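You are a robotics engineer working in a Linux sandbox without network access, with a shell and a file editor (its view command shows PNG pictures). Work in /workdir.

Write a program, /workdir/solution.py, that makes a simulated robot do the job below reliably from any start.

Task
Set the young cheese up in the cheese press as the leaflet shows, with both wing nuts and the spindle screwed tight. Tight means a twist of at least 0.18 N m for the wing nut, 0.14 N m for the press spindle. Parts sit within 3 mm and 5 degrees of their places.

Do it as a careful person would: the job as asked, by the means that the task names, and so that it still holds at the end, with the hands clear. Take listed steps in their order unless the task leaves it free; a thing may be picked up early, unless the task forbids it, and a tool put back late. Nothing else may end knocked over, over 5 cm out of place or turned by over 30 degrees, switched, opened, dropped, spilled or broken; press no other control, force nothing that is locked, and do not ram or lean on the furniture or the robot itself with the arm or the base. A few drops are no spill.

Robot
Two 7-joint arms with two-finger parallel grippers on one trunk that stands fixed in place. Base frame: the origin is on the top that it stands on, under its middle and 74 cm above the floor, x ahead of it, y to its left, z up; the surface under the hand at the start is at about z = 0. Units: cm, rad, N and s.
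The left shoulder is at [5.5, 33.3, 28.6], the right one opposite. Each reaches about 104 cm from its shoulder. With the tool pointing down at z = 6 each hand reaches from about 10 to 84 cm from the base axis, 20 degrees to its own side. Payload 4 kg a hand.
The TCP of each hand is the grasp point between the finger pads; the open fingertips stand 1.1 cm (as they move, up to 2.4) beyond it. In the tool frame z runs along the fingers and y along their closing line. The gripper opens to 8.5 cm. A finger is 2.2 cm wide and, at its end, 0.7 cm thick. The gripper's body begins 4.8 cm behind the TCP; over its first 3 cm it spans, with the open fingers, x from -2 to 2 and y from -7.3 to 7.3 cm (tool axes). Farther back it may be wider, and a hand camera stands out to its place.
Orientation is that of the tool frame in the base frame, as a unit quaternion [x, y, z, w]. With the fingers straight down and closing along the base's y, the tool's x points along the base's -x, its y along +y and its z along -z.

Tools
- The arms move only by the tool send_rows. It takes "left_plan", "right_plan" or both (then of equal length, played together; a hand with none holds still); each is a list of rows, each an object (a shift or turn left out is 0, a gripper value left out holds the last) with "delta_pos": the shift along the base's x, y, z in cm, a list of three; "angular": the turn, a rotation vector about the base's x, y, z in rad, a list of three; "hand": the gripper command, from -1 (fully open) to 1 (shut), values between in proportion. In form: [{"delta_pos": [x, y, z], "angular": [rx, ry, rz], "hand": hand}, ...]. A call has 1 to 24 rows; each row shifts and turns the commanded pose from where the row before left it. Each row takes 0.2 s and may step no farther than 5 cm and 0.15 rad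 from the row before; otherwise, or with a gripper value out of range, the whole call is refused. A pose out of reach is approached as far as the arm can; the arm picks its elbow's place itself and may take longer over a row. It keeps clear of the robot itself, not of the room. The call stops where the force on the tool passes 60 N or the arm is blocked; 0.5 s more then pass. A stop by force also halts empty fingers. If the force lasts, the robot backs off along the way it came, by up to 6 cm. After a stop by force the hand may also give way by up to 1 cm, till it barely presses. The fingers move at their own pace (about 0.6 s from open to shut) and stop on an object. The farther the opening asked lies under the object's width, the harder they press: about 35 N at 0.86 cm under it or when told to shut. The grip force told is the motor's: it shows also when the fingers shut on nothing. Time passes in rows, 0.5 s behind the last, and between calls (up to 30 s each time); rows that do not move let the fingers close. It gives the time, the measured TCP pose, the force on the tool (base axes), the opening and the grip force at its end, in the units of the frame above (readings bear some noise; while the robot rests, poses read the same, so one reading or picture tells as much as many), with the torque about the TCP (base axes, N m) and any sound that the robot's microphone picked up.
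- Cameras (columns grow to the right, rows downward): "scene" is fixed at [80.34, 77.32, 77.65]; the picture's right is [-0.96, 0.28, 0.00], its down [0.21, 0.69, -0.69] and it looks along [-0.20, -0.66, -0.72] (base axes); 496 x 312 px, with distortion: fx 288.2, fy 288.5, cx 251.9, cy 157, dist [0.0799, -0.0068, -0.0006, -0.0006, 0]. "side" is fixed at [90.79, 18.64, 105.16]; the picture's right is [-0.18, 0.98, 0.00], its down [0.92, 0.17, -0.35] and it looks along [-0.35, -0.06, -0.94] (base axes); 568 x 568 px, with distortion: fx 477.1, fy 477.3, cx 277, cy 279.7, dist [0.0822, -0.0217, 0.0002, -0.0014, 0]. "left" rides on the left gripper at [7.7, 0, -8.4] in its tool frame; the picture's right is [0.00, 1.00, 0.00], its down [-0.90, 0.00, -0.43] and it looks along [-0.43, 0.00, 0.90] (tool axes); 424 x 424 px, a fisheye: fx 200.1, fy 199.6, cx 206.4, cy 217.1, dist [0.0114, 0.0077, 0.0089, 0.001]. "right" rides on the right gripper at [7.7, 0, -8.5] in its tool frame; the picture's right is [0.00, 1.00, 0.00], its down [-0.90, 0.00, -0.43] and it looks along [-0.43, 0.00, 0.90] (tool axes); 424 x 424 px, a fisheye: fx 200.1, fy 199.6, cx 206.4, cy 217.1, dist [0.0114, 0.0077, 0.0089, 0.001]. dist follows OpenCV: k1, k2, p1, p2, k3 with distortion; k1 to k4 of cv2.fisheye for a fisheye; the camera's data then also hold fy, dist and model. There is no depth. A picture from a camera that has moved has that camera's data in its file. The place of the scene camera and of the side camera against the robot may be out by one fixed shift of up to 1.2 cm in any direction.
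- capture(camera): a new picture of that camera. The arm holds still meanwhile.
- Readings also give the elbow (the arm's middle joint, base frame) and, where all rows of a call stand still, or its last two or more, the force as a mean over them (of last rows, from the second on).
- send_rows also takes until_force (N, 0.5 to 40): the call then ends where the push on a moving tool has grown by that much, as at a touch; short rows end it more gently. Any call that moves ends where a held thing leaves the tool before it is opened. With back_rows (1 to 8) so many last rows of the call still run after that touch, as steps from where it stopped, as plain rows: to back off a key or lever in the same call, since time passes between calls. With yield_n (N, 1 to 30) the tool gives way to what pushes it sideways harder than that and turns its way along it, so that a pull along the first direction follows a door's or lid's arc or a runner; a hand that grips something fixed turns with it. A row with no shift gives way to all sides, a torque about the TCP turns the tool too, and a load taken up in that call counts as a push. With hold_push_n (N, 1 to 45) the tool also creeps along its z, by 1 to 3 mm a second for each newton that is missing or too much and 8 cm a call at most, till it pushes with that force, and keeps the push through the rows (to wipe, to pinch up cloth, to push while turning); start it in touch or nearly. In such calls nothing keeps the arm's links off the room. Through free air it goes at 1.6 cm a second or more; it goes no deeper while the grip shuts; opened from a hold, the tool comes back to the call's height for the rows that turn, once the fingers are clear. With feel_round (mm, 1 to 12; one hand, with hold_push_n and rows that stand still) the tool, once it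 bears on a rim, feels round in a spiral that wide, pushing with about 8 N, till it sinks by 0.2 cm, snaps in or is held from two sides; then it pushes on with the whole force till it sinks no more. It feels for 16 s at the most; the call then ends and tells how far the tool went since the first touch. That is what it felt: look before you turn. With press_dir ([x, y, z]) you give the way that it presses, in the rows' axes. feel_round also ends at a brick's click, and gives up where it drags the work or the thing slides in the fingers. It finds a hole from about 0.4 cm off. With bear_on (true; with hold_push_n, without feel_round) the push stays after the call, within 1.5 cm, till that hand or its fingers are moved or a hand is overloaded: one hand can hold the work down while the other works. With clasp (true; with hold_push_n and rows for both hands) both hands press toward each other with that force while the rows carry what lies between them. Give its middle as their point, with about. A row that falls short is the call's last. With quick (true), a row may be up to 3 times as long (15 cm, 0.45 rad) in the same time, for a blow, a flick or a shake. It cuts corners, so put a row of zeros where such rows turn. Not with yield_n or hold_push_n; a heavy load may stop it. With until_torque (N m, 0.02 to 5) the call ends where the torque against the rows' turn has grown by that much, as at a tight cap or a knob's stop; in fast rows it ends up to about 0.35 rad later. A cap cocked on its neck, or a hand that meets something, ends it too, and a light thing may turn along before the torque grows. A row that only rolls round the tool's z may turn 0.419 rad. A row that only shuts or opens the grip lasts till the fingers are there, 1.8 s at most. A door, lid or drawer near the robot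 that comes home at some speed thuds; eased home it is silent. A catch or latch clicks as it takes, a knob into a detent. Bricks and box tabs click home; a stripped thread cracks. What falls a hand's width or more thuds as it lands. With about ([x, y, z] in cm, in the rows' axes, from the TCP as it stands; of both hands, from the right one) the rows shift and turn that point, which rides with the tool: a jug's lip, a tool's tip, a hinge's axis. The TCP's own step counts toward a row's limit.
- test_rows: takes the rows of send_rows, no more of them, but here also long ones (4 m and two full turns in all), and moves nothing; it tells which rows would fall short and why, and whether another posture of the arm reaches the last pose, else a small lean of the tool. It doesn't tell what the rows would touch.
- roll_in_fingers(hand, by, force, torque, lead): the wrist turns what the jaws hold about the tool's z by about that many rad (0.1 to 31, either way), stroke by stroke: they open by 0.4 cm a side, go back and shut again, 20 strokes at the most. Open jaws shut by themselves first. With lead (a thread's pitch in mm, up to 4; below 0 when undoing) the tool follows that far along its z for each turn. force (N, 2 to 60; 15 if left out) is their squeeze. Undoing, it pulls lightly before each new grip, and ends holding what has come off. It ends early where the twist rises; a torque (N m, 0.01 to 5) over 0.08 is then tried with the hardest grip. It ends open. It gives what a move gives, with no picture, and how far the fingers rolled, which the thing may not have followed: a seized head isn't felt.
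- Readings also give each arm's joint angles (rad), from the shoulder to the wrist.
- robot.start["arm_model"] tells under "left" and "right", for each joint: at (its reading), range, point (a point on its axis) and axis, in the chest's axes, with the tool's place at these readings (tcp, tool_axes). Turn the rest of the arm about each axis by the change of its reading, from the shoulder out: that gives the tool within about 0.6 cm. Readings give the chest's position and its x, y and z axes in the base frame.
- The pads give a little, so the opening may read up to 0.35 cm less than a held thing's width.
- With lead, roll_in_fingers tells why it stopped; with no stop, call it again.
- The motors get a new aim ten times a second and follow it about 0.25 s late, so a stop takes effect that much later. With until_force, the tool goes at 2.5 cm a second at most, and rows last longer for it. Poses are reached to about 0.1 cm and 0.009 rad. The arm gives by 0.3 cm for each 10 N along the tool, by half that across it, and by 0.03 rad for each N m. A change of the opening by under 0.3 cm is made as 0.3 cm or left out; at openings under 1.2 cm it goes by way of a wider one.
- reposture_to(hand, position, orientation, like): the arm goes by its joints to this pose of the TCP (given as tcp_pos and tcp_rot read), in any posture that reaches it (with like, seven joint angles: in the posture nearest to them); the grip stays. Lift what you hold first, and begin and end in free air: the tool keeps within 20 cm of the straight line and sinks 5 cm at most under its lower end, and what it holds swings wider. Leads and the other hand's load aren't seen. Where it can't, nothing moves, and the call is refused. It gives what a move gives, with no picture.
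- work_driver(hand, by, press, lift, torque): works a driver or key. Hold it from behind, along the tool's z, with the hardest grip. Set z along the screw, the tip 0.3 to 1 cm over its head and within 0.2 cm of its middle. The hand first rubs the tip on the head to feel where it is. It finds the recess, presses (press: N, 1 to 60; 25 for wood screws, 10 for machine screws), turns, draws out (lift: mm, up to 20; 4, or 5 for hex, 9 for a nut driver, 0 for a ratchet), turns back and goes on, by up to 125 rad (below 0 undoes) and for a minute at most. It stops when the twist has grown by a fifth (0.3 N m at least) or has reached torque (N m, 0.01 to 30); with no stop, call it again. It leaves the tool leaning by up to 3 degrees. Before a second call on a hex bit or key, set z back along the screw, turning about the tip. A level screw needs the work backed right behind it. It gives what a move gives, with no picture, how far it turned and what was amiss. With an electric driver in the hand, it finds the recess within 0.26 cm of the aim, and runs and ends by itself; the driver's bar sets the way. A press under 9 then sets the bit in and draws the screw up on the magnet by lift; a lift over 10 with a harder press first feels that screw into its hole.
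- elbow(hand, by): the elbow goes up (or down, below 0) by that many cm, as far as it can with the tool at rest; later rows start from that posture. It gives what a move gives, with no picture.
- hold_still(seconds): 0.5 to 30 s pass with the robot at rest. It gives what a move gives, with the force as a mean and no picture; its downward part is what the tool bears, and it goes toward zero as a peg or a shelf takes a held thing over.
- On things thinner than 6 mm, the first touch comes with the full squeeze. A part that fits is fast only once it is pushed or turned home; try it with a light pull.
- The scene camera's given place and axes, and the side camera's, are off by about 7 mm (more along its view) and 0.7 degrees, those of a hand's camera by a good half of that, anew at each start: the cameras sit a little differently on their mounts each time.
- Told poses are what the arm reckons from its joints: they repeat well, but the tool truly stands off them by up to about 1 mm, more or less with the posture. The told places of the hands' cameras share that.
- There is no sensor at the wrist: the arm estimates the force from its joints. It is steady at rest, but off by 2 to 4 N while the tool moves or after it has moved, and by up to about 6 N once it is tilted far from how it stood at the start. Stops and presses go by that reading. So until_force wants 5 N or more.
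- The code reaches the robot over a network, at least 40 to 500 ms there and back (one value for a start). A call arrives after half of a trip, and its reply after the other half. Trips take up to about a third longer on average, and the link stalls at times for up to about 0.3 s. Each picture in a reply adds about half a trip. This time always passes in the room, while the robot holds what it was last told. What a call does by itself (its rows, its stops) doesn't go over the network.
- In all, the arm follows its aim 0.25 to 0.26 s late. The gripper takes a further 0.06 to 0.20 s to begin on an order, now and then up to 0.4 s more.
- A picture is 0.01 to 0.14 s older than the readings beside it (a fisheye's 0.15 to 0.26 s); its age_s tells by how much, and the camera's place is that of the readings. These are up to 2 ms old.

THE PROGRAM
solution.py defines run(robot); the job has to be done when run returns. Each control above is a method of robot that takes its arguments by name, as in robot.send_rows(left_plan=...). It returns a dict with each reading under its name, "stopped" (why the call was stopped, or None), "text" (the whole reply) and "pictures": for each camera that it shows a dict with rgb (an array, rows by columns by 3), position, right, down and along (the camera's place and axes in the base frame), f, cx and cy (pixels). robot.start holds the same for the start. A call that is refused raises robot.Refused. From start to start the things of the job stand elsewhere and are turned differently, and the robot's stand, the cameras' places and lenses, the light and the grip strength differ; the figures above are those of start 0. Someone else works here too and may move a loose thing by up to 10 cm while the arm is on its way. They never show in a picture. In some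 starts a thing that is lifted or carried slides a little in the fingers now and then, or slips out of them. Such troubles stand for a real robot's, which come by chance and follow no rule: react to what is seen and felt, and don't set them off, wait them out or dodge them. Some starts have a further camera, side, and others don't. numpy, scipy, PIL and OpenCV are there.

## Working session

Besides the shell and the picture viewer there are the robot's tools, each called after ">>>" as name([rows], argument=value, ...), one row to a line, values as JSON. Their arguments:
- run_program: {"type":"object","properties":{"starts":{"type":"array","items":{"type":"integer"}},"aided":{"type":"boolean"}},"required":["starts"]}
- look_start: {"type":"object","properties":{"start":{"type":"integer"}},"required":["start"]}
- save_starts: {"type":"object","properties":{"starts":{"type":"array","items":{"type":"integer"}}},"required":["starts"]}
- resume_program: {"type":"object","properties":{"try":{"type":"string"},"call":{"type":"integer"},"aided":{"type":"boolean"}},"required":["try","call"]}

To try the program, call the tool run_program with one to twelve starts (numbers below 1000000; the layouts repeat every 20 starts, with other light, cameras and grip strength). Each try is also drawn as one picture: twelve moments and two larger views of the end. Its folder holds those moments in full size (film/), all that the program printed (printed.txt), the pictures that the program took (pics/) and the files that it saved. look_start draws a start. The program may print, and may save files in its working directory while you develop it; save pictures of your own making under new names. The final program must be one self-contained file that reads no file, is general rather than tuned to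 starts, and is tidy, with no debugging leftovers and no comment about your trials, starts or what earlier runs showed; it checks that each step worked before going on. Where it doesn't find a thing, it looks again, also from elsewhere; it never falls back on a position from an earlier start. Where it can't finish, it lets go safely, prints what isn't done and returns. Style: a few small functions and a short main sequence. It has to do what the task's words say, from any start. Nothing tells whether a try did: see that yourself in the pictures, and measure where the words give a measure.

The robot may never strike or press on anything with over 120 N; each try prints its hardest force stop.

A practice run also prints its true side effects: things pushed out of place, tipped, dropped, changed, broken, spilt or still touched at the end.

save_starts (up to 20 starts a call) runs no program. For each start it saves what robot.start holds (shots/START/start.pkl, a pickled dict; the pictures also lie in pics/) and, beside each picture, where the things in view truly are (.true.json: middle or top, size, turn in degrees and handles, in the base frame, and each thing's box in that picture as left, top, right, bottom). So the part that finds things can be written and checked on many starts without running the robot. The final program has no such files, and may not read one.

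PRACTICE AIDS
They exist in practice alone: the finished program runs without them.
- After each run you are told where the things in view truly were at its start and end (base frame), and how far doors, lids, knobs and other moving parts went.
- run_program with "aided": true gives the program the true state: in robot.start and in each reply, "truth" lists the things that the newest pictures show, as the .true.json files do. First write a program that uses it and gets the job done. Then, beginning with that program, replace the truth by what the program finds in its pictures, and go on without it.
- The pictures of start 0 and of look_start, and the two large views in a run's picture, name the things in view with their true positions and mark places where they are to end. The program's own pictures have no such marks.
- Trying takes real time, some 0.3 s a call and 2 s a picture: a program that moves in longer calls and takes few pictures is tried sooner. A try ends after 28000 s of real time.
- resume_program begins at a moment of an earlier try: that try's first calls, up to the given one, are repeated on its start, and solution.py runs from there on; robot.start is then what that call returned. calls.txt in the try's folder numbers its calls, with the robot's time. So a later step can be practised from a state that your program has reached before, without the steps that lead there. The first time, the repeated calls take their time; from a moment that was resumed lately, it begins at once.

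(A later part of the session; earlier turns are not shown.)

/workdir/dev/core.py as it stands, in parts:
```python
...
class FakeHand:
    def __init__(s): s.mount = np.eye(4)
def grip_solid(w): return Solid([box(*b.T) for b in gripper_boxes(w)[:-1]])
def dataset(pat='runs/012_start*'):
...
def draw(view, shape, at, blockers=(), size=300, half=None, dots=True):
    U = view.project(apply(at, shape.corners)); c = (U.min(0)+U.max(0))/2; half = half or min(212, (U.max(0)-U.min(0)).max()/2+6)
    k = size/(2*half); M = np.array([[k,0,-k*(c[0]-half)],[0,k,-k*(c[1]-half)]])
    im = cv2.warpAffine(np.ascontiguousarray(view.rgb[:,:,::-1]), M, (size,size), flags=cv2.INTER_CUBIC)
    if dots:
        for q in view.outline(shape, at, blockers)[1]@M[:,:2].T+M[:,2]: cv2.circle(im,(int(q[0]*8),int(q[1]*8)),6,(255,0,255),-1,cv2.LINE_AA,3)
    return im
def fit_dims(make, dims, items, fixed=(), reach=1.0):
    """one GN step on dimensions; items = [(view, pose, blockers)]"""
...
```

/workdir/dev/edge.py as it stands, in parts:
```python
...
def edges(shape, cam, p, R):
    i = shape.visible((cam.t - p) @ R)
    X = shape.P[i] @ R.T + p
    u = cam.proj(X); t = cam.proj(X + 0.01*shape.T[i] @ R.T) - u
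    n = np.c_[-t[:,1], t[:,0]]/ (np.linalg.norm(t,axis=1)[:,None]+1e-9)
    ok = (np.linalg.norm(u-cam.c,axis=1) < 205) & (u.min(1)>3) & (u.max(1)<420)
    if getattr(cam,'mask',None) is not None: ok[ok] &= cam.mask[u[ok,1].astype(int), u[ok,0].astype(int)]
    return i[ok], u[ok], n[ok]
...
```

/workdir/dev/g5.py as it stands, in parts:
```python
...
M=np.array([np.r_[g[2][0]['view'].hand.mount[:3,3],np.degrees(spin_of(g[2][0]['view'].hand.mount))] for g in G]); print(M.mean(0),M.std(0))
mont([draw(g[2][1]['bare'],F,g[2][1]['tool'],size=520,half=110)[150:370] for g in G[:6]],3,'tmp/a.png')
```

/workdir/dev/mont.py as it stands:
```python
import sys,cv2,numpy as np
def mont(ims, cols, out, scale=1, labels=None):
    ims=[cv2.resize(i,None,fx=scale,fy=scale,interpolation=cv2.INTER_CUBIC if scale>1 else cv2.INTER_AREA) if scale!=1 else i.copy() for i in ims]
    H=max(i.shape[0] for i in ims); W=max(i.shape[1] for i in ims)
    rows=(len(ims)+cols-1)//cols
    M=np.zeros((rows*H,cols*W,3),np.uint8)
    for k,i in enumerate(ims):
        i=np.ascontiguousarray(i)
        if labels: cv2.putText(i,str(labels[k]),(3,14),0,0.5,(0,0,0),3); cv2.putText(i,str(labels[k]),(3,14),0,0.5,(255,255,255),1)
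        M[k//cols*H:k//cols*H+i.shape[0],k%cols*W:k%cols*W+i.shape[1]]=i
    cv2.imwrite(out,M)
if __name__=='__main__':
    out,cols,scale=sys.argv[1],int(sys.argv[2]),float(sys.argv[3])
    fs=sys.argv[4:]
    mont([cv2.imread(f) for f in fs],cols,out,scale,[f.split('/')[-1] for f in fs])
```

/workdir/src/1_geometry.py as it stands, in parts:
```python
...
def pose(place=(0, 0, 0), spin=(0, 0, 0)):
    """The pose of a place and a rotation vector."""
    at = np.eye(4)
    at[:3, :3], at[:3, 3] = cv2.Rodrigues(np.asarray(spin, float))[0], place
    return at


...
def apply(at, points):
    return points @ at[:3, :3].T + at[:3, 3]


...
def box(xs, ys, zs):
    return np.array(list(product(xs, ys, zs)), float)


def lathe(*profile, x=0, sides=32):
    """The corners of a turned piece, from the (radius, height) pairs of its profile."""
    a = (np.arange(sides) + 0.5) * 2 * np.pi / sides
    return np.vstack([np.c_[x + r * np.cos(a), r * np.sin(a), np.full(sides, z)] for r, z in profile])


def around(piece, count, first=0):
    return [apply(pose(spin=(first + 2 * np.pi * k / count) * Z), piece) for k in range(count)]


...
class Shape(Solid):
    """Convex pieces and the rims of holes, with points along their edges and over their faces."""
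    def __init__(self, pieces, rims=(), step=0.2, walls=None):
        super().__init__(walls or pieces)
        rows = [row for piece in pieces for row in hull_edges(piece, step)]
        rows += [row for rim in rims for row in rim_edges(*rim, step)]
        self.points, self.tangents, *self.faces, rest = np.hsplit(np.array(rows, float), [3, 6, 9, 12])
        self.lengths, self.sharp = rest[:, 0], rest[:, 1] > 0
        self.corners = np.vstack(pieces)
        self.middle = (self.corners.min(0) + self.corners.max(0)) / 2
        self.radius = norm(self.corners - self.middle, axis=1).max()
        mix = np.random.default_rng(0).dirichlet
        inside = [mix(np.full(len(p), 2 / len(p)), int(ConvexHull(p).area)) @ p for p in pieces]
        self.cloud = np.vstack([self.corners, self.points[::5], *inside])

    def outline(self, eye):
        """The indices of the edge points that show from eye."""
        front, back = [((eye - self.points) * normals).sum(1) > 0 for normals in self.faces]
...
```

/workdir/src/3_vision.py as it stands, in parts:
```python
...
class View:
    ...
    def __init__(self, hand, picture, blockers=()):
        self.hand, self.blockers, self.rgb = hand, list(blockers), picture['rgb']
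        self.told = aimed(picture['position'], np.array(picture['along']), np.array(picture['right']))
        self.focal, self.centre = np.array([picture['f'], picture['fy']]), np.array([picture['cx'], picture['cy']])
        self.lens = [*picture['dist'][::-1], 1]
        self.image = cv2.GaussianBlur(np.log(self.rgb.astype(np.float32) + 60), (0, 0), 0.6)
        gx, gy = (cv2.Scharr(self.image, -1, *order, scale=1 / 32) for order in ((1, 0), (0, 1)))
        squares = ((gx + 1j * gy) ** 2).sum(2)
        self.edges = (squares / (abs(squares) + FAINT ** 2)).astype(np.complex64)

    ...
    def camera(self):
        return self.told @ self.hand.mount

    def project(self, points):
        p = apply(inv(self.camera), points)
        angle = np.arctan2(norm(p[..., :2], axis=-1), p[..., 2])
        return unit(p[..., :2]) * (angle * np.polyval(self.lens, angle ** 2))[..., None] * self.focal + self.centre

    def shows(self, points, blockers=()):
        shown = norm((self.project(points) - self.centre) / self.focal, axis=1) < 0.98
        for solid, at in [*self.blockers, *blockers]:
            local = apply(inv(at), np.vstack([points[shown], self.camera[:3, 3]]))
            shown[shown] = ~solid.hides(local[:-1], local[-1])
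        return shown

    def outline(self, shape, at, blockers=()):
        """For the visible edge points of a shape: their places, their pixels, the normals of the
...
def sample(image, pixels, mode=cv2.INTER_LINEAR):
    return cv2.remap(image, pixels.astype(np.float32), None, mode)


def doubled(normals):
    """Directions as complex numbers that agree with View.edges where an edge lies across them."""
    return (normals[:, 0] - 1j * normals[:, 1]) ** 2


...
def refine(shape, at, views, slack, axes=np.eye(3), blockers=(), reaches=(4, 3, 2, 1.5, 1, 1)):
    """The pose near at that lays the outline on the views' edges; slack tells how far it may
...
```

```bash
cd /workdir
cat > src/2_things.py <<'E'


# ---------------------------------------------------------------- the things

@dataclass(eq=False)
class Thing:
    name: str
    shape: Shape
    colour: tuple  # logs of red over green, green over blue and brightness, against the table's
    spread: tuple  # how far each of those may be off
    period: float = 0  # the turn about its axis after which it looks the same; 0 if it is round
    rests: tuple = ((0, 0, 0),)  # the ways it may lie, as rotation vectors in degrees
    at: np.ndarray = None


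@dataclass(eq=False)
class Part(Thing):
    grip: tuple = None  # held along its axis: the fingertips' height on it, and its width there
    pinch: tuple = None  # held from the side: the same
    seat: tuple = None  # its place in the press: along the line of the posts, and up
    entry: float = 0  # the height of its underside where it starts to go in
    tips_above: float = 0  # how low the fingertips may go with it
    lead: float = 0  # the pitch of its thread
    soft: bool = False
    fitted: bool = False


def wing_nut(side):
    wing = np.array([(x, y, z) for x, z in ((.8, .28), (2, 1.17), (2, 2.1), (1.2, 2.1), (.8, 1.3)) for y in (-.18, .18)])
    shape = Shape([lathe((.9, 0), (.9, 1.2), sides=24), *around(wing, 2)], [(0, .4, 1.2, 1), (0, .4, 0, -1)], 0.12)
    rests = (0, 0, 0), (0, 20, 0), (20, 0, 0), (0, 48, 0), (90, 0, 0), (128, 0, 0), (180, 0, 0)
    return Part('wing nut', shape, BRASS, (.2, .35, .6), np.pi, rests,
                grip=(.3, 1.8), pinch=(1.6, 4), seat=(7 * side, 13.8), entry=15, lead=.125)


BRASS = .3, 1.05, -.35
ANY_WAY = (0, 0, 0), (15, 0, 0), (90, 0, 0)
POSTS = [lathe((r, z0), (r, z1), x=x, sides=20) for x in (-7, 7) for r, z0, z1 in ((.71, 1.8, 12.2), (.33, 12.2, 15))]
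PEGS = around(box((3.03, 3.76), (-.46, .46), (1.8, 3.4)), 4, np.pi / 4)
STAVES = around(np.array([(r, r * y, z) for r in (2.5, 2.8) for y in (-.2, .2) for z in (0, 5.58)]), 16)
SHEET = np.array([(x, y, z) for x, z in ((9.6, 0), (9.4, 0), (-9.4, 26.5), (-9.6, 26.5)) for y in (-21, 21)])
KNOB = lathe((2.2, 5.9), (2.5, 6.2), (2.5, 7.4), (2.2, 7.7), sides=8)

PRESS = Thing('press', Shape([box((-9.2, 9.2), (-6, 6), (.2, 1.5)), *POSTS, *PEGS], [(0, 5.21, 2.24, 1)], 0.3),
              (-.35, -.37, -.5), (.2, .2, .6), np.pi)
LEAFLET = Thing('leaflet', Shape([SHEET], step=1), (.08, -.08, .05), (.05, .06, .3), 2 * np.pi)
DISC = Part('draining disc', Shape([lathe((2.9, 0), (2.9, .8))]), (.16, .27, -.05), (.08, .15, .3), rests=ANY_WAY[:2],
            grip=(.3, 5.8), pinch=(.4, 5.8), seat=(0, 1.8), entry=3.4, tips_above=3.5)
MOULD = Part('mould', Shape([lathe((2.9, 0), (2.9, 5.6))], [(0, 2.52, 5.6, 1), (0, 2.52, 0, -1)], walls=STAVES),
             (.08, -.04, -.15), (.05, .08, .4), rests=ANY_WAY, grip=(3.2, 5.8), pinch=(2.2, 5.8), seat=(0, 2.6), entry=3.4)
CHEESE = Part('cheese', Shape([lathe((2.15, 0), (2.4, .25), (2.4, 4.15), (2.15, 4.4))]), (.09, .4, 0), (.06, .25, .3),
              rests=ANY_WAY, grip=(3.1, 4.8), pinch=(1.8, 4.8), seat=(0, 2.6), entry=8.2, tips_above=8.45, soft=True)
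FOLLOWER = Part('follower', Shape([lathe((2.45, 0), (2.45, 1.2)), lathe((1.17, 1.2), (1.17, 3.9))], [(0, .8, 3.9, 1)]),
                (.25, .65, -.2), (.12, .3, .4), rests=(*ANY_WAY[:2], (115, 0, 0), (180, 0, 0)),
                grip=(1.8, 2.35), pinch=(.6, 4.9), seat=(0, 7), entry=8.2)
CROSSBAR = Part('crossbar', Shape([box((-7, 7), (-1.1, 1.1), (0, 1.6)), lathe((1.6, 0), (1.6, 1.6)),
                                   *around(lathe((1.4, 0), (1.4, 1.6), x=7), 2)],
                                  [(-7, .45, 1.6, 1), (0, .55, 1.6, 1), (7, .45, 1.6, 1)]),
                BRASS, (.2, .35, .6), np.pi, grip=(.25, 3.2), seat=(0, 12.2), entry=15)
NUTS = wing_nut(-1), wing_nut(1)
SPINDLE = Part('spindle', Shape([KNOB, lathe((.43, 0), (.43, 5.9), sides=20)], step=0.15), (1.1, .1, -1.1), (.35, .3, .7),
               np.pi / 4, ((0, 0, 0), (73, 0, 0), (90, 0, 0), (180, 0, 0)),
               grip=(5.9, 4.62), pinch=(3.8, .9), seat=(0, 10.45), entry=13.8, lead=.15)
PARTS = DISC, MOULD, CHEESE, FOLLOWER, CROSSBAR, *NUTS, SPINDLE
THINGS = PRESS, LEAFLET, *PARTS


def reach_of_tips(width):
    """How far the fingertips stand beyond the TCP at this opening."""
    return np.sqrt(5.715 ** 2 - (width / 2 - 0.5) ** 2) - 3.2


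def gripper_boxes(width):
    """The gripper as boxes in the tool frame: lowest and highest corners; the camera comes last."""
    tip, half, span = reach_of_tips(width), width / 2, 6.6 + 0.11 * width
    return np.array([[[-1.1, half, -1], [1.1, half + 0.75, tip]], [[-1.1, -half - 0.75, -1], [1.1, -half, tip]],
                     [[-1.1, half, -3], [1.1, half + 1.4, tip - 0.6]], [[-1.1, -half - 1.4, -3], [1.1, -half, tip - 0.6]],
                     [[-2, half, -5], [2, half + 3.2, tip - 3.7]], [[-2, -half - 3.2, -5], [2, -half, tip - 3.7]],
                     [[-2, -span, -10], [2, span, -4.5]], [[-5.6, -3.8, -16], [3.8, 3.8, -8.3]],
                     [[-4.6, -4.6, -35], [8.3, 4.6, -15]], [[3.8, -1.7, -12], [10, 1.7, -8.2]]])


PAD_SIDE = [(1.11, -2.68)] + [(.55 + .56 * np.cos(a), .52 + .56 * np.sin(a)) for a in np.linspace(0, np.pi / 2, 5)]
OPEN_PADS = Shape(around(np.array([(s * x, y, z) for x, z in PAD_SIDE for s in (-1, 1) for y in (4.31, 4.95)]), 2), step=0.12)
E
python3 - <<'E'
s=open('/workdir/src/1_geometry.py').read()
s=s.replace('''        self.middle = (self.corners.min(0) + self.corners.max(0)) / 2
        self.radius = norm(self.corners - self.middle, axis=1).max()
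''','').replace('''*inside])
''','''*inside])
        self.middle = np.vstack(inside)[:, 2].mean() * Z
        self.radius = norm(self.corners - self.middle, axis=1).max()
''')
open('/workdir/src/1_geometry.py','w').write(s)
s=open('/workdir/src/3_vision.py').read()
s=s.replace("FAINT ** 2","0.02 ** 2")
s+='''

def agreement(shape, at, views, blockers=()):
    """How well the outline agrees with the views' edges (1 at best), and the weight of that evidence."""
    total, length = 0, 1e-6
    for view in views:
        _, pixels, normals, _, lengths = view.outline(shape, at, blockers)
        columns, rows = pixels.round().astype(int).clip(0, len(view.edges) - 1).T
        total += lengths @ (view.edges[rows, columns] * doubled(normals)).real
        length += lengths.sum()
    return total / length, total - 0.35 * length


def shift_scorer(view, spot, shifts, cell):
    """A function that scores a shape's outline in the view for each of the shifts from a pose near spot."""
    zoom = min(1, norm(spot - view.camera[:3, 3]) / view.focal[0] / cell)
    jumps = ((view.project(spot + shifts) - view.project(spot)) * zoom).round().astype(int).clip(-40, 40)
    margin = abs(jumps).max()
    small = cv2.resize(view.edges.view(np.float32).reshape(*view.edges.shape, 2), None, None, zoom, zoom, cv2.INTER_AREA)
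    small = cv2.GaussianBlur(small, (0, 0), 0.7)
    windows = sliding_window_view(np.pad(small.view(np.complex64)[..., 0], margin), (2 * margin + 1,) * 2)

    def scores(shape, at, blockers):
        _, pixels, normals, _, lengths = view.outline(shape, at, blockers)
        columns, rows = ((pixels + 0.5) * zoom).astype(int).clip(0, len(small) - 1).T
        sums = np.tensordot((lengths * doubled(normals)).astype(np.complex64), windows[rows, columns], 1).real
        return sums[jumps[:, 1] + margin, jumps[:, 0] + margin], lengths.sum()
    return scores


def search(shape, families, views, shifts, cell, slack, axes=np.eye(3), blockers=()):
    """Tries each pose of each family at all shifts, refines the family's best ones, and
    returns the pose with most evidence and its agreement."""
    spot = apply(families[0][0], shape.middle)
    scorers, found = [shift_scorer(view, spot, shifts, cell) for view in views], []
    for family in families:
        tries = []
        for at in family:
            sums, length = map(sum, zip(*(scores(shape, at, blockers) for scores in scorers)))
            tries.append((sums.max() / np.sqrt(length + 1), pose(shifts[sums.argmax()]) @ at))
        for _, at in sorted(tries, key=lambda t: -t[0])[:2]:
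            at = refine(shape, at, views, slack, axes, blockers, (3, 2, 1.5, 1))
            found.append((*agreement(shape, at, views, blockers), at))
    fit, _, at = max(found, key=lambda f: f[1])
    return at, fit


def lying_poses(thing, rest, spot, cell):
    """The poses in which a thing may lie on spot in one of its ways, at all headings."""
    lying = pose(spin=np.radians(rest))
    period = 2 * np.pi if any(rest) else thing.period
    count = max(1, round(period * thing.shape.radius / cell / 3))
    for yaw in np.arange(count) * period / count:
        at = pose(spin=yaw * Z) @ lying
        yield pose(spot - [*apply(at, thing.shape.middle)[:2], apply(at, thing.shape.corners)[:, 2].min()]) @ at


def locate(thing, spot, views, blockers=()):
    """The pose of a thing that rests near spot, or up to 2 cm above it, and its agreement."""
    loose, cell = isinstance(thing, Part), max(0.2, thing.shape.radius / 35)
    steps = np.arange(-16, 17) * cell
    shifts = box(steps, steps, np.arange(0, 2.1, 0.4) if loose else [0])
    families = [list(lying_poses(thing, rest, spot, cell)) for rest in thing.rests]
    slack = (1, 1, .5, .2, .2, .2) if loose else (2, 2, 0, 0, 0, .2)
    return search(thing.shape, families, views, shifts, cell, slack, blockers=blockers)


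def table_colours(view, blockers=()):
    """The view's colours on the grid over the table, as in Thing.colour; NaN where it doesn't show."""
    red, green, blue = np.log(sample(view.rgb, view.project(GRID)) + 10.0).transpose(2, 0, 1)
    colours = np.dstack([red - green, green - blue, green])
    colours[~view.shows(GRID.reshape(-1, 3), blockers).reshape(red.shape)] = np.nan
    return colours


def table_tint(views):
    """The table's colour in these views: it is the greenest of the large surfaces."""
    colours = np.vstack([table_colours(view)[(abs(GRID[..., :2] - [50, 0]) < [18, 55]).all(2)] for view in views])
    low, high = np.nanpercentile(colours[:, 0], (15, 35))
    return np.median(colours[(low <= colours[:, 0]) & (colours[:, 0] <= high)], axis=0)


def spots(thing, maps, count):
    """The places on the table where a patch of the thing's colour stands out, the likeliest first."""
    likeness = np.exp(-0.5 * (((maps - thing.colour) / thing.spread) ** 2).sum(-1))
    likeness = np.nansum(likeness, 0) / (np.isfinite(likeness).sum(0) + 0.3)
    size = thing.shape.radius / (3 if thing is not CROSSBAR else 8) / GRID_STEP
    patches = gaussian_filter(likeness, size) - gaussian_filter(likeness, 2.5 * size)
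    peaks = patches == maximum_filter(patches, round(5 * size))
    return GRID[peaks][np.argsort(-patches[peaks])[:count]] * [1, 1, 0]


GRID_STEP = 0.3
GRID = np.stack(np.meshgrid(np.arange(10, 82, GRID_STEP), np.arange(-68, 68, GRID_STEP), [2.0]), -1)[:, :, 0]
'''
open('/workdir/src/3_vision.py','w').write(s)
E
cat >> dev/core.py <<'E'
NAMES={'press':'cheese press','leaflet':'cheese press leaflet','mould':'cheese mould','cheese':'young cheese','follower':'wooden follower','spindle':'press spindle'}
def truths(T,thing): return [t for t in T if t['name']==NAMES.get(thing.name,thing.name)]
def centre(thing,at): c=thing.shape.corners; return apply(at,(c.min(0)+c.max(0))/2)
def nearest_truth(T,thing,at): return min(truths(T,thing),key=lambda t:norm(t['centre']-centre(thing,at)))
E
cat > dev/f1.py <<'E'
from core import *
D=dataset(); ranks={}
for s,d in D.items():
    V=[l['view'] for l in d['log'] if l['tag']=='survey']; VV=V+[l['view'] for l in d['log'] if l['tag']=='cal'][0:8:2]
    for h in d['hands'].values(): h.tint=table_tint([v for v in V if v.hand is h])
    t=truths(d['truth'],LEAFLET)[0]; L=pose([*t['centre'][:2],0],np.radians(t['yaw']-90)*Z)
    m0=np.array([table_colours(v)-v.hand.tint for v in VV]); m1=np.array([table_colours(v,[(LEAFLET.shape,L)])-v.hand.tint for v in VV]); row=[]
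    for th in THINGS[:8]+THINGS[9:]:
        S=spots(th,m0 if th in(PRESS,LEAFLET) else m1,30)
        for t in truths(d['truth'],th):
            e=norm(S[:,:2]-t['centre'][:2],axis=1); k=np.flatnonzero(e<(12 if th is LEAFLET else 4.5))
            row.append('%s %s'%(th.name[:4],'%d(%.1f)'%(k[0],e[k[0]]) if len(k) else '--'))
    print(s,' '.join(row))
E
time python3 dev/f1.py
```

```text
20 pres 0(1.1) leaf -- drai 0(0.7) moul 2(1.4) chee 1(1.8) foll 6(1.8) cros 0(0.6) wing 5(0.0) wing 2(0.3) spin 0(4.4)
21 pres 0(1.7) leaf 0(11.6) drai 1(1.3) moul 13(1.1) chee 6(1.2) foll 1(0.9) cros 5(0.2) wing 0(0.2) wing 6(0.9) spin 0(2.9)
22 pres 0(0.7) leaf -- drai 0(0.3) moul 2(3.3) chee 0(2.0) foll 7(0.9) cros 1(0.4) wing 0(0.3) wing 7(0.5) spin 0(2.5)
23 pres 0(2.5) leaf 0(9.1) drai 0(0.9) moul 4(0.9) chee 0(1.2) foll 4(2.2) cros 1(0.7) wing 1(0.4) wing 7(0.9) spin 0(3.4)
24 pres 0(1.1) leaf -- drai 0(0.8) moul 9(1.3) chee 0(0.7) foll 4(0.9) cros 3(0.5) wing 1(0.0) wing 7(0.4) spin 0(3.8)
25 pres 0(1.1) leaf -- drai 0(0.4) moul 6(2.0) chee 0(0.8) foll 6(1.1) cros 3(0.7) wing 7(0.8) wing 3(0.4) spin 0(2.6)
27 pres 0(1.4) leaf -- drai 0(0.9) moul 2(0.2) chee 0(1.4) foll 4(0.9) cros 2(0.7) wing 8(0.6) wing 1(1.0) spin 0(2.2)
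30 pres 0(2.1) leaf -- drai 0(1.0) moul 10(0.6) chee 0(1.1) foll 1(1.2) cros 8(0.5) wing 13(1.0) wing 4(0.6) spin 0(2.2)
31 pres 0(1.3) leaf -- drai 0(0.9) moul 7(1.7) chee 0(0.9) foll 2(1.0) cros 2(1.1) wing 18(0.6) wing 1(0.8) spin 0(1.4)
37 pres 0(1.2) leaf -- drai 0(0.2) moul 2(1.6) chee 0(0.4) foll 7(1.3) cros 1(0.2) wing 8(0.4) wing 1(0.6) spin 0(3.9)
real	0m24.876s
user	0m41.960s
sys	0m1.113s
```

```bash
cd /workdir && cat > dev/f2.py <<'E'
from core import *
import warnings; warnings.simplefilter('ignore')
D=dataset('runs/012_start3[01]'); ims=[]
for s,d in D.items():
    V=[l['view'] for l in d['log'] if l['tag']=='survey']; VV=V+[l['view'] for l in d['log'] if l['tag']=='cal'][0:8:2]
    for h in d['hands'].values(): h.tint=table_tint([v for v in V if v.hand is h])
    m0=np.array([table_colours(v)-v.hand.tint for v in VV]); m=np.nan_to_num(np.nanmedian(m0,0),nan=-0)
    ims.append(np.clip(np.dstack([m[...,2]-m[...,1],m[...,2],m[...,2]+m[...,0]])*150+190,0,255).astype(np.uint8))
    for th in (LEAFLET,MOULD,FOLLOWER,NUTS[0]):
        l=np.exp(-0.5*(((m0-th.colour)/th.spread)**2).sum(-1)); l=np.nansum(l,0)/(np.isfinite(l).sum(0)+.3)
        im=np.ascontiguousarray(np.dstack([np.clip(l*400,0,255).astype(np.uint8)]*3))
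        for k,p in enumerate(spots(th,m0,8)): cv2.putText(im,str(k),(int((p[0]-10)/.3),int((p[1]+68)/.3)),0,.45,(0,0,255),1)
        ims.append(im)
mont(ims,5,'tmp/a.png',1.2)
E
python3 dev/f2.py
```

```text
(no output)
```

View /workdir/tmp/a.png

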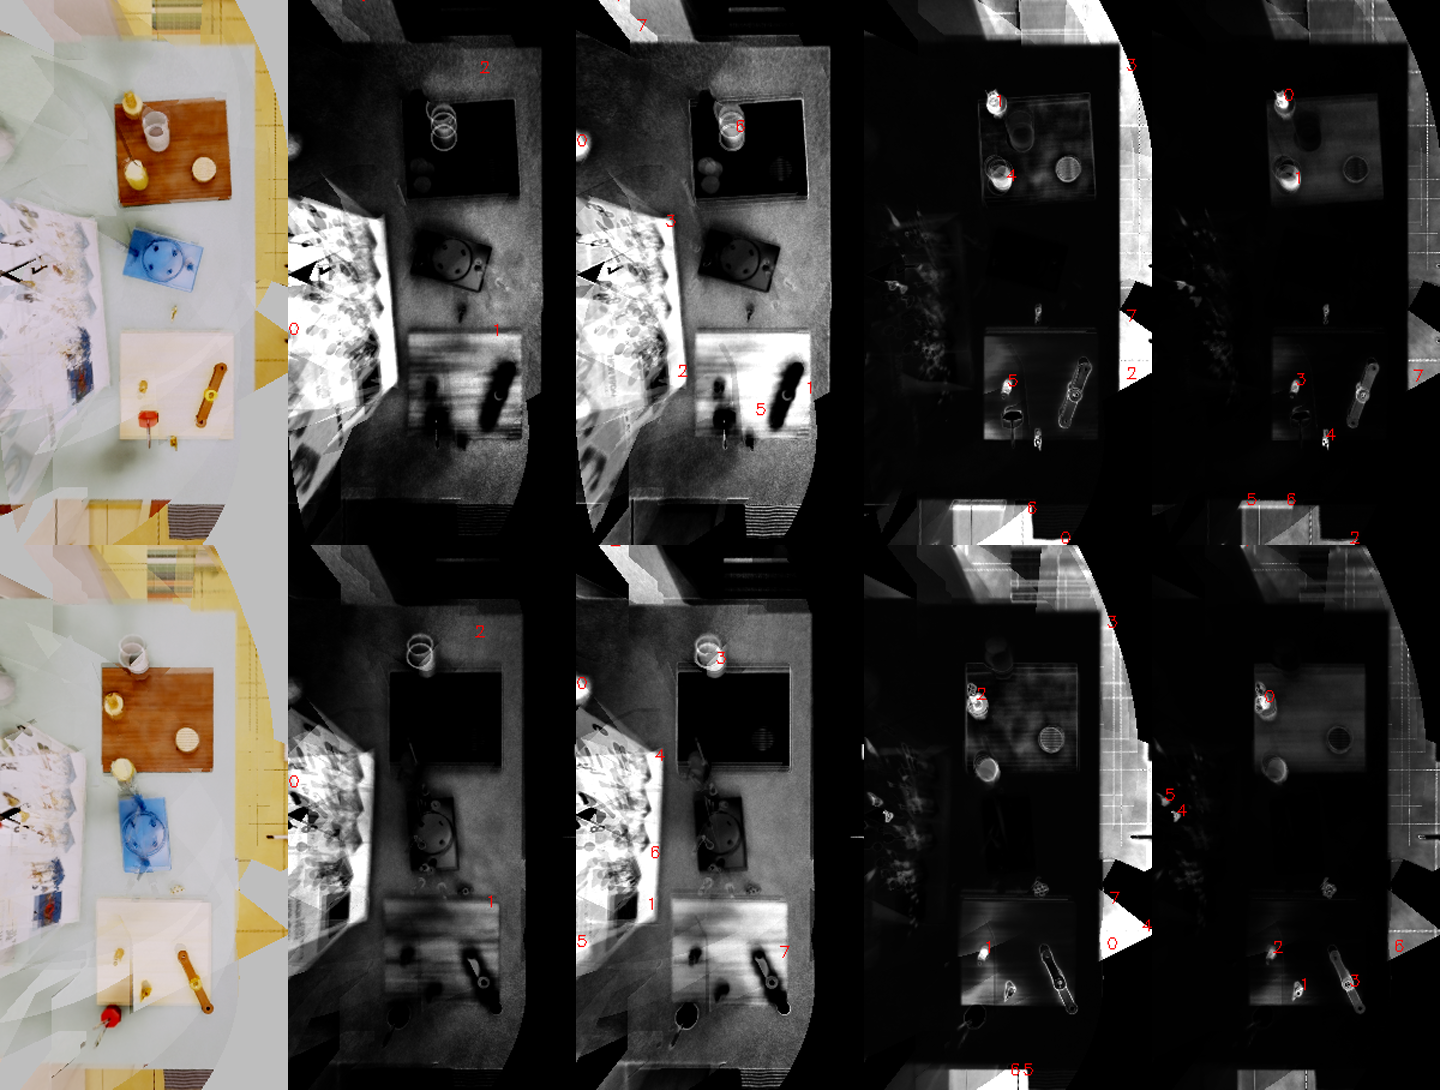

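```bash
cd /workdir && python3 - <<'E'
s=open('/workdir/src/3_vision.py').read()
s=s[:s.index('def table_colours(')]+'''def table_map(view, height, blockers=()):
    """The view's colours (as in Thing.colour) and edge strength on the grid; NaN where it doesn't show."""
    points = GRID + height * Z
    pixels = view.project(points)
    red, green, blue = np.log(sample(view.rgb, pixels) + 10.0).transpose(2, 0, 1)
    values = np.dstack([red - green, green - blue, green, sample(abs(view.edges), pixels)])
    values[~view.shows(points.reshape(-1, 3), blockers).reshape(red.shape)] = np.nan
    return values - [*view.hand.tint, 0]


def table_tint(views):
    """The table's colour in these views: it is the greenest of the large surfaces."""
    middle = (abs(GRID[..., :2] - [50, 0]) < [18, 55]).all(2)
    colours = np.vstack([table_map(view, 0)[middle, :3] for view in views])
    low, high = np.nanpercentile(colours[:, 0], (15, 35))
    return np.median(colours[(low <= colours[:, 0]) & (colours[:, 0] <= high)], axis=0)


def likeness(maps, colour, spread):
    return mean_seen(np.exp(-0.5 * (((maps[..., :3] - colour) / spread) ** 2).sum(-1)))


def mean_seen(maps):
    return np.nansum(maps, 0) / (np.isfinite(maps).sum(0) + 0.3)


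def table_top(maps):
    """The mask of the grid's cells that lie on the table."""
    bare = (gaussian_filter(likeness(maps, 0, (.04, .05, .4)), 4) > 0.35).astype(np.uint8)
    return cv2.fillConvexPoly(bare, cv2.convexHull(cv2.findNonZero(bare)), 1) > 0


def spots(thing, maps, allowed):
    """The places where a patch of the thing's colour stands out, the likeliest first."""
    size = thing.patch / GRID_STEP
    alike, busy = likeness(maps, thing.colour, thing.spread) * allowed, mean_seen(maps[..., 3])
    patches = (gaussian_filter(alike, size) - gaussian_filter(alike, 2.5 * size)) * gaussian_filter(busy, size)
    peaks = (patches == maximum_filter(patches, round(4 * size))) & allowed
    return GRID[peaks][np.argsort(-patches[peaks])]


GRID_STEP = 0.35
GRID = np.stack(np.meshgrid(np.arange(5, 85, GRID_STEP), np.arange(-70, 70, GRID_STEP), [0]), -1)[:, :, 0]
'''
open('/workdir/src/3_vision.py','w').write(s)
s=open('/workdir/src/2_things.py').read()
s=s.replace("    period: float","    patch: float  # about half the radius of the patch that has this colour\n    period: float")
for a,b in (("BRASS, (.2, .35, .6), np.pi, rests","BRASS, (.25, .5, .7), .8, np.pi, rests"),("(.2, .2, .6), np.pi","(.2, .2, .6), 4, np.pi"),("(.05, .06, .3), 2 * np.pi","(.05, .06, .3), 8, 2 * np.pi"),
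  ("(.08, .15, .3), rests","(.08, .15, .3), 1.5, rests"),("(.05, .08, .4), rests","(.05, .06, .4), 1.5, rests"),("(.06, .25, .3),\n","(.06, .25, .3), 1.4,\n"),("(.12, .3, .4), rests","(.12, .3, .4), 1.3, rests"),("BRASS, (.2, .35, .6), np.pi, grip","BRASS, (.25, .5, .7), 1, np.pi, grip"),("(.35, .3, .7),\n","(.35, .3, .7), 1.4,\n"),("(.08, -.04, -.15)","(.08, -.06, -.15)")):
    assert a in s,a; s=s.replace(a,b)
open('/workdir/src/2_things.py','w').write(s)
E
sed -i 's/def __init__(s): s.mount = np.eye(4)/def __init__(s): s.mount = np.eye(4); s.tint = np.zeros(3)/' dev/core.py
cat > dev/f1.py <<'E'
from core import *
D=dataset(); ranks={}
for s,d in D.items():
    V=[l['view'] for l in d['log'] if l['tag']=='survey']; VV=V+[l['view'] for l in d['log'] if l['tag']=='cal'][0:8:2]
    for h in d['hands'].values(): h.tint=table_tint([v for v in V if v.hand is h])
    t=truths(d['truth'],LEAFLET)[0]; L=pose([*t['centre'][:2],0],np.radians(t['yaw']-90)*Z)
    m0=np.array([table_map(v,13) for v in VV]); m1=np.array([table_map(v,2,[(LEAFLET.shape,L)]) for v in VV]); row=[]; top=table_top(m1)
    for th in THINGS[:8]+THINGS[9:]:
        S=spots(th,m0,top|True) if th is LEAFLET else spots(th,m1,top)
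        for t in truths(d['truth'],th):
            e=norm(S[:,:2]-t['centre'][:2],axis=1); k=np.flatnonzero(e<(18 if th is LEAFLET else 4.5))
            row.append('%s %s'%(th.name[:4],'%d(%.1f)'%(k[0],e[k[0]]) if len(k) else '--'))
    print(s,' '.join(row), GRID[top].min(0)[:2].round(), GRID[top].max(0)[:2].round())
E
time python3 dev/f1.py
```

```text
20 pres 0(2.1) leaf 0(12.7) drai 0(0.4) moul 1(2.3) chee 0(1.7) foll 2(1.0) cros 2(0.4) wing 0(0.3) wing 4(0.3) spin 0(4.3) [  5. -50.] [74. 67.]
21 pres 0(2.6) leaf 0(9.3) drai 0(0.2) moul 5(1.7) chee 1(1.3) foll 0(0.8) cros 3(0.3) wing 0(0.2) wing 4(0.8) spin 0(2.8) [  5. -50.] [69. 67.]
22 pres 0(2.0) leaf 0(11.7) drai 0(0.3) moul 2(3.4) chee 0(1.8) foll 1(0.6) cros 1(0.2) wing 0(0.0) wing 5(0.8) spin 0(2.5) [  6. -64.] [73. 53.]
23 pres 0(3.7) leaf 0(7.1) drai 0(0.5) moul 4(1.6) chee 0(1.3) foll 0(1.5) cros 2(0.6) wing 1(0.4) wing 4(0.8) spin 0(3.1) [  5. -63.] [73. 53.]
24 pres 0(2.9) leaf 0(9.5) drai 0(0.2) moul 3(2.7) chee 1(0.7) foll 0(0.7) cros 3(0.6) wing 1(0.2) wing 3(0.4) spin 0(3.0) [  6. -59.] [69. 58.]
25 pres 0(2.3) leaf 0(11.0) drai 0(0.2) moul 3(1.3) chee 0(0.8) foll 0(0.2) cros 2(0.9) wing 5(0.5) wing 4(0.4) spin 0(2.6) [  5. -53.] [69. 62.]
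27 pres 0(2.6) leaf 0(9.1) drai 0(0.4) moul 0(2.0) chee 1(1.0) foll 0(0.3) cros 1(0.8) wing 4(0.3) wing 1(1.1) spin 0(2.7) [  5. -57.] [68. 57.]
30 pres 0(2.9) leaf 0(7.8) drai 0(0.2) moul 0(1.1) chee 1(1.0) foll 0(0.5) cros 4(0.4) wing 6(0.6) wing 3(0.4) spin 0(2.2) [  8. -58.] [73. 58.]
31 pres 0(3.1) leaf 0(10.1) drai 0(0.1) moul 1(1.6) chee 1(0.2) foll 0(0.4) cros 3(1.0) wing 6(0.3) wing 1(0.9) spin 0(1.5) [  5. -54.] [69. 63.]
37 pres 0(2.3) leaf 0(11.3) drai 0(0.2) moul 2(1.7) chee 1(0.4) foll 0(0.8) cros 3(0.2) wing 3(0.5) wing 0(0.8) spin 0(3.7) [ 10. -58.] [74. 58.]
real	0m20.786s
user	0m34.244s
sys	0m0.954s
```

```bash
cd /workdir && ls && ls src dev
```

```text
dev
pics
runs
shots
solution.py
src
start0
tmp
dev:
base.py
c1.py
cam.py
core.py
ds.py
e1.py
e10.py
e11.py
e2.py
e3.py
e4.py
e5.py
e6.py
e7.py
e8.py
e9.py
edge.py
f1.py
f2.py
g1.py
g2.py
g3.py
g4.py
g5.py
g6.py
g7.py
kin.py
lay.py
mont.py
motion.py
v1.py
v2.py
v3.py

src:
1_geometry.py
2_things.py
3_vision.py
```

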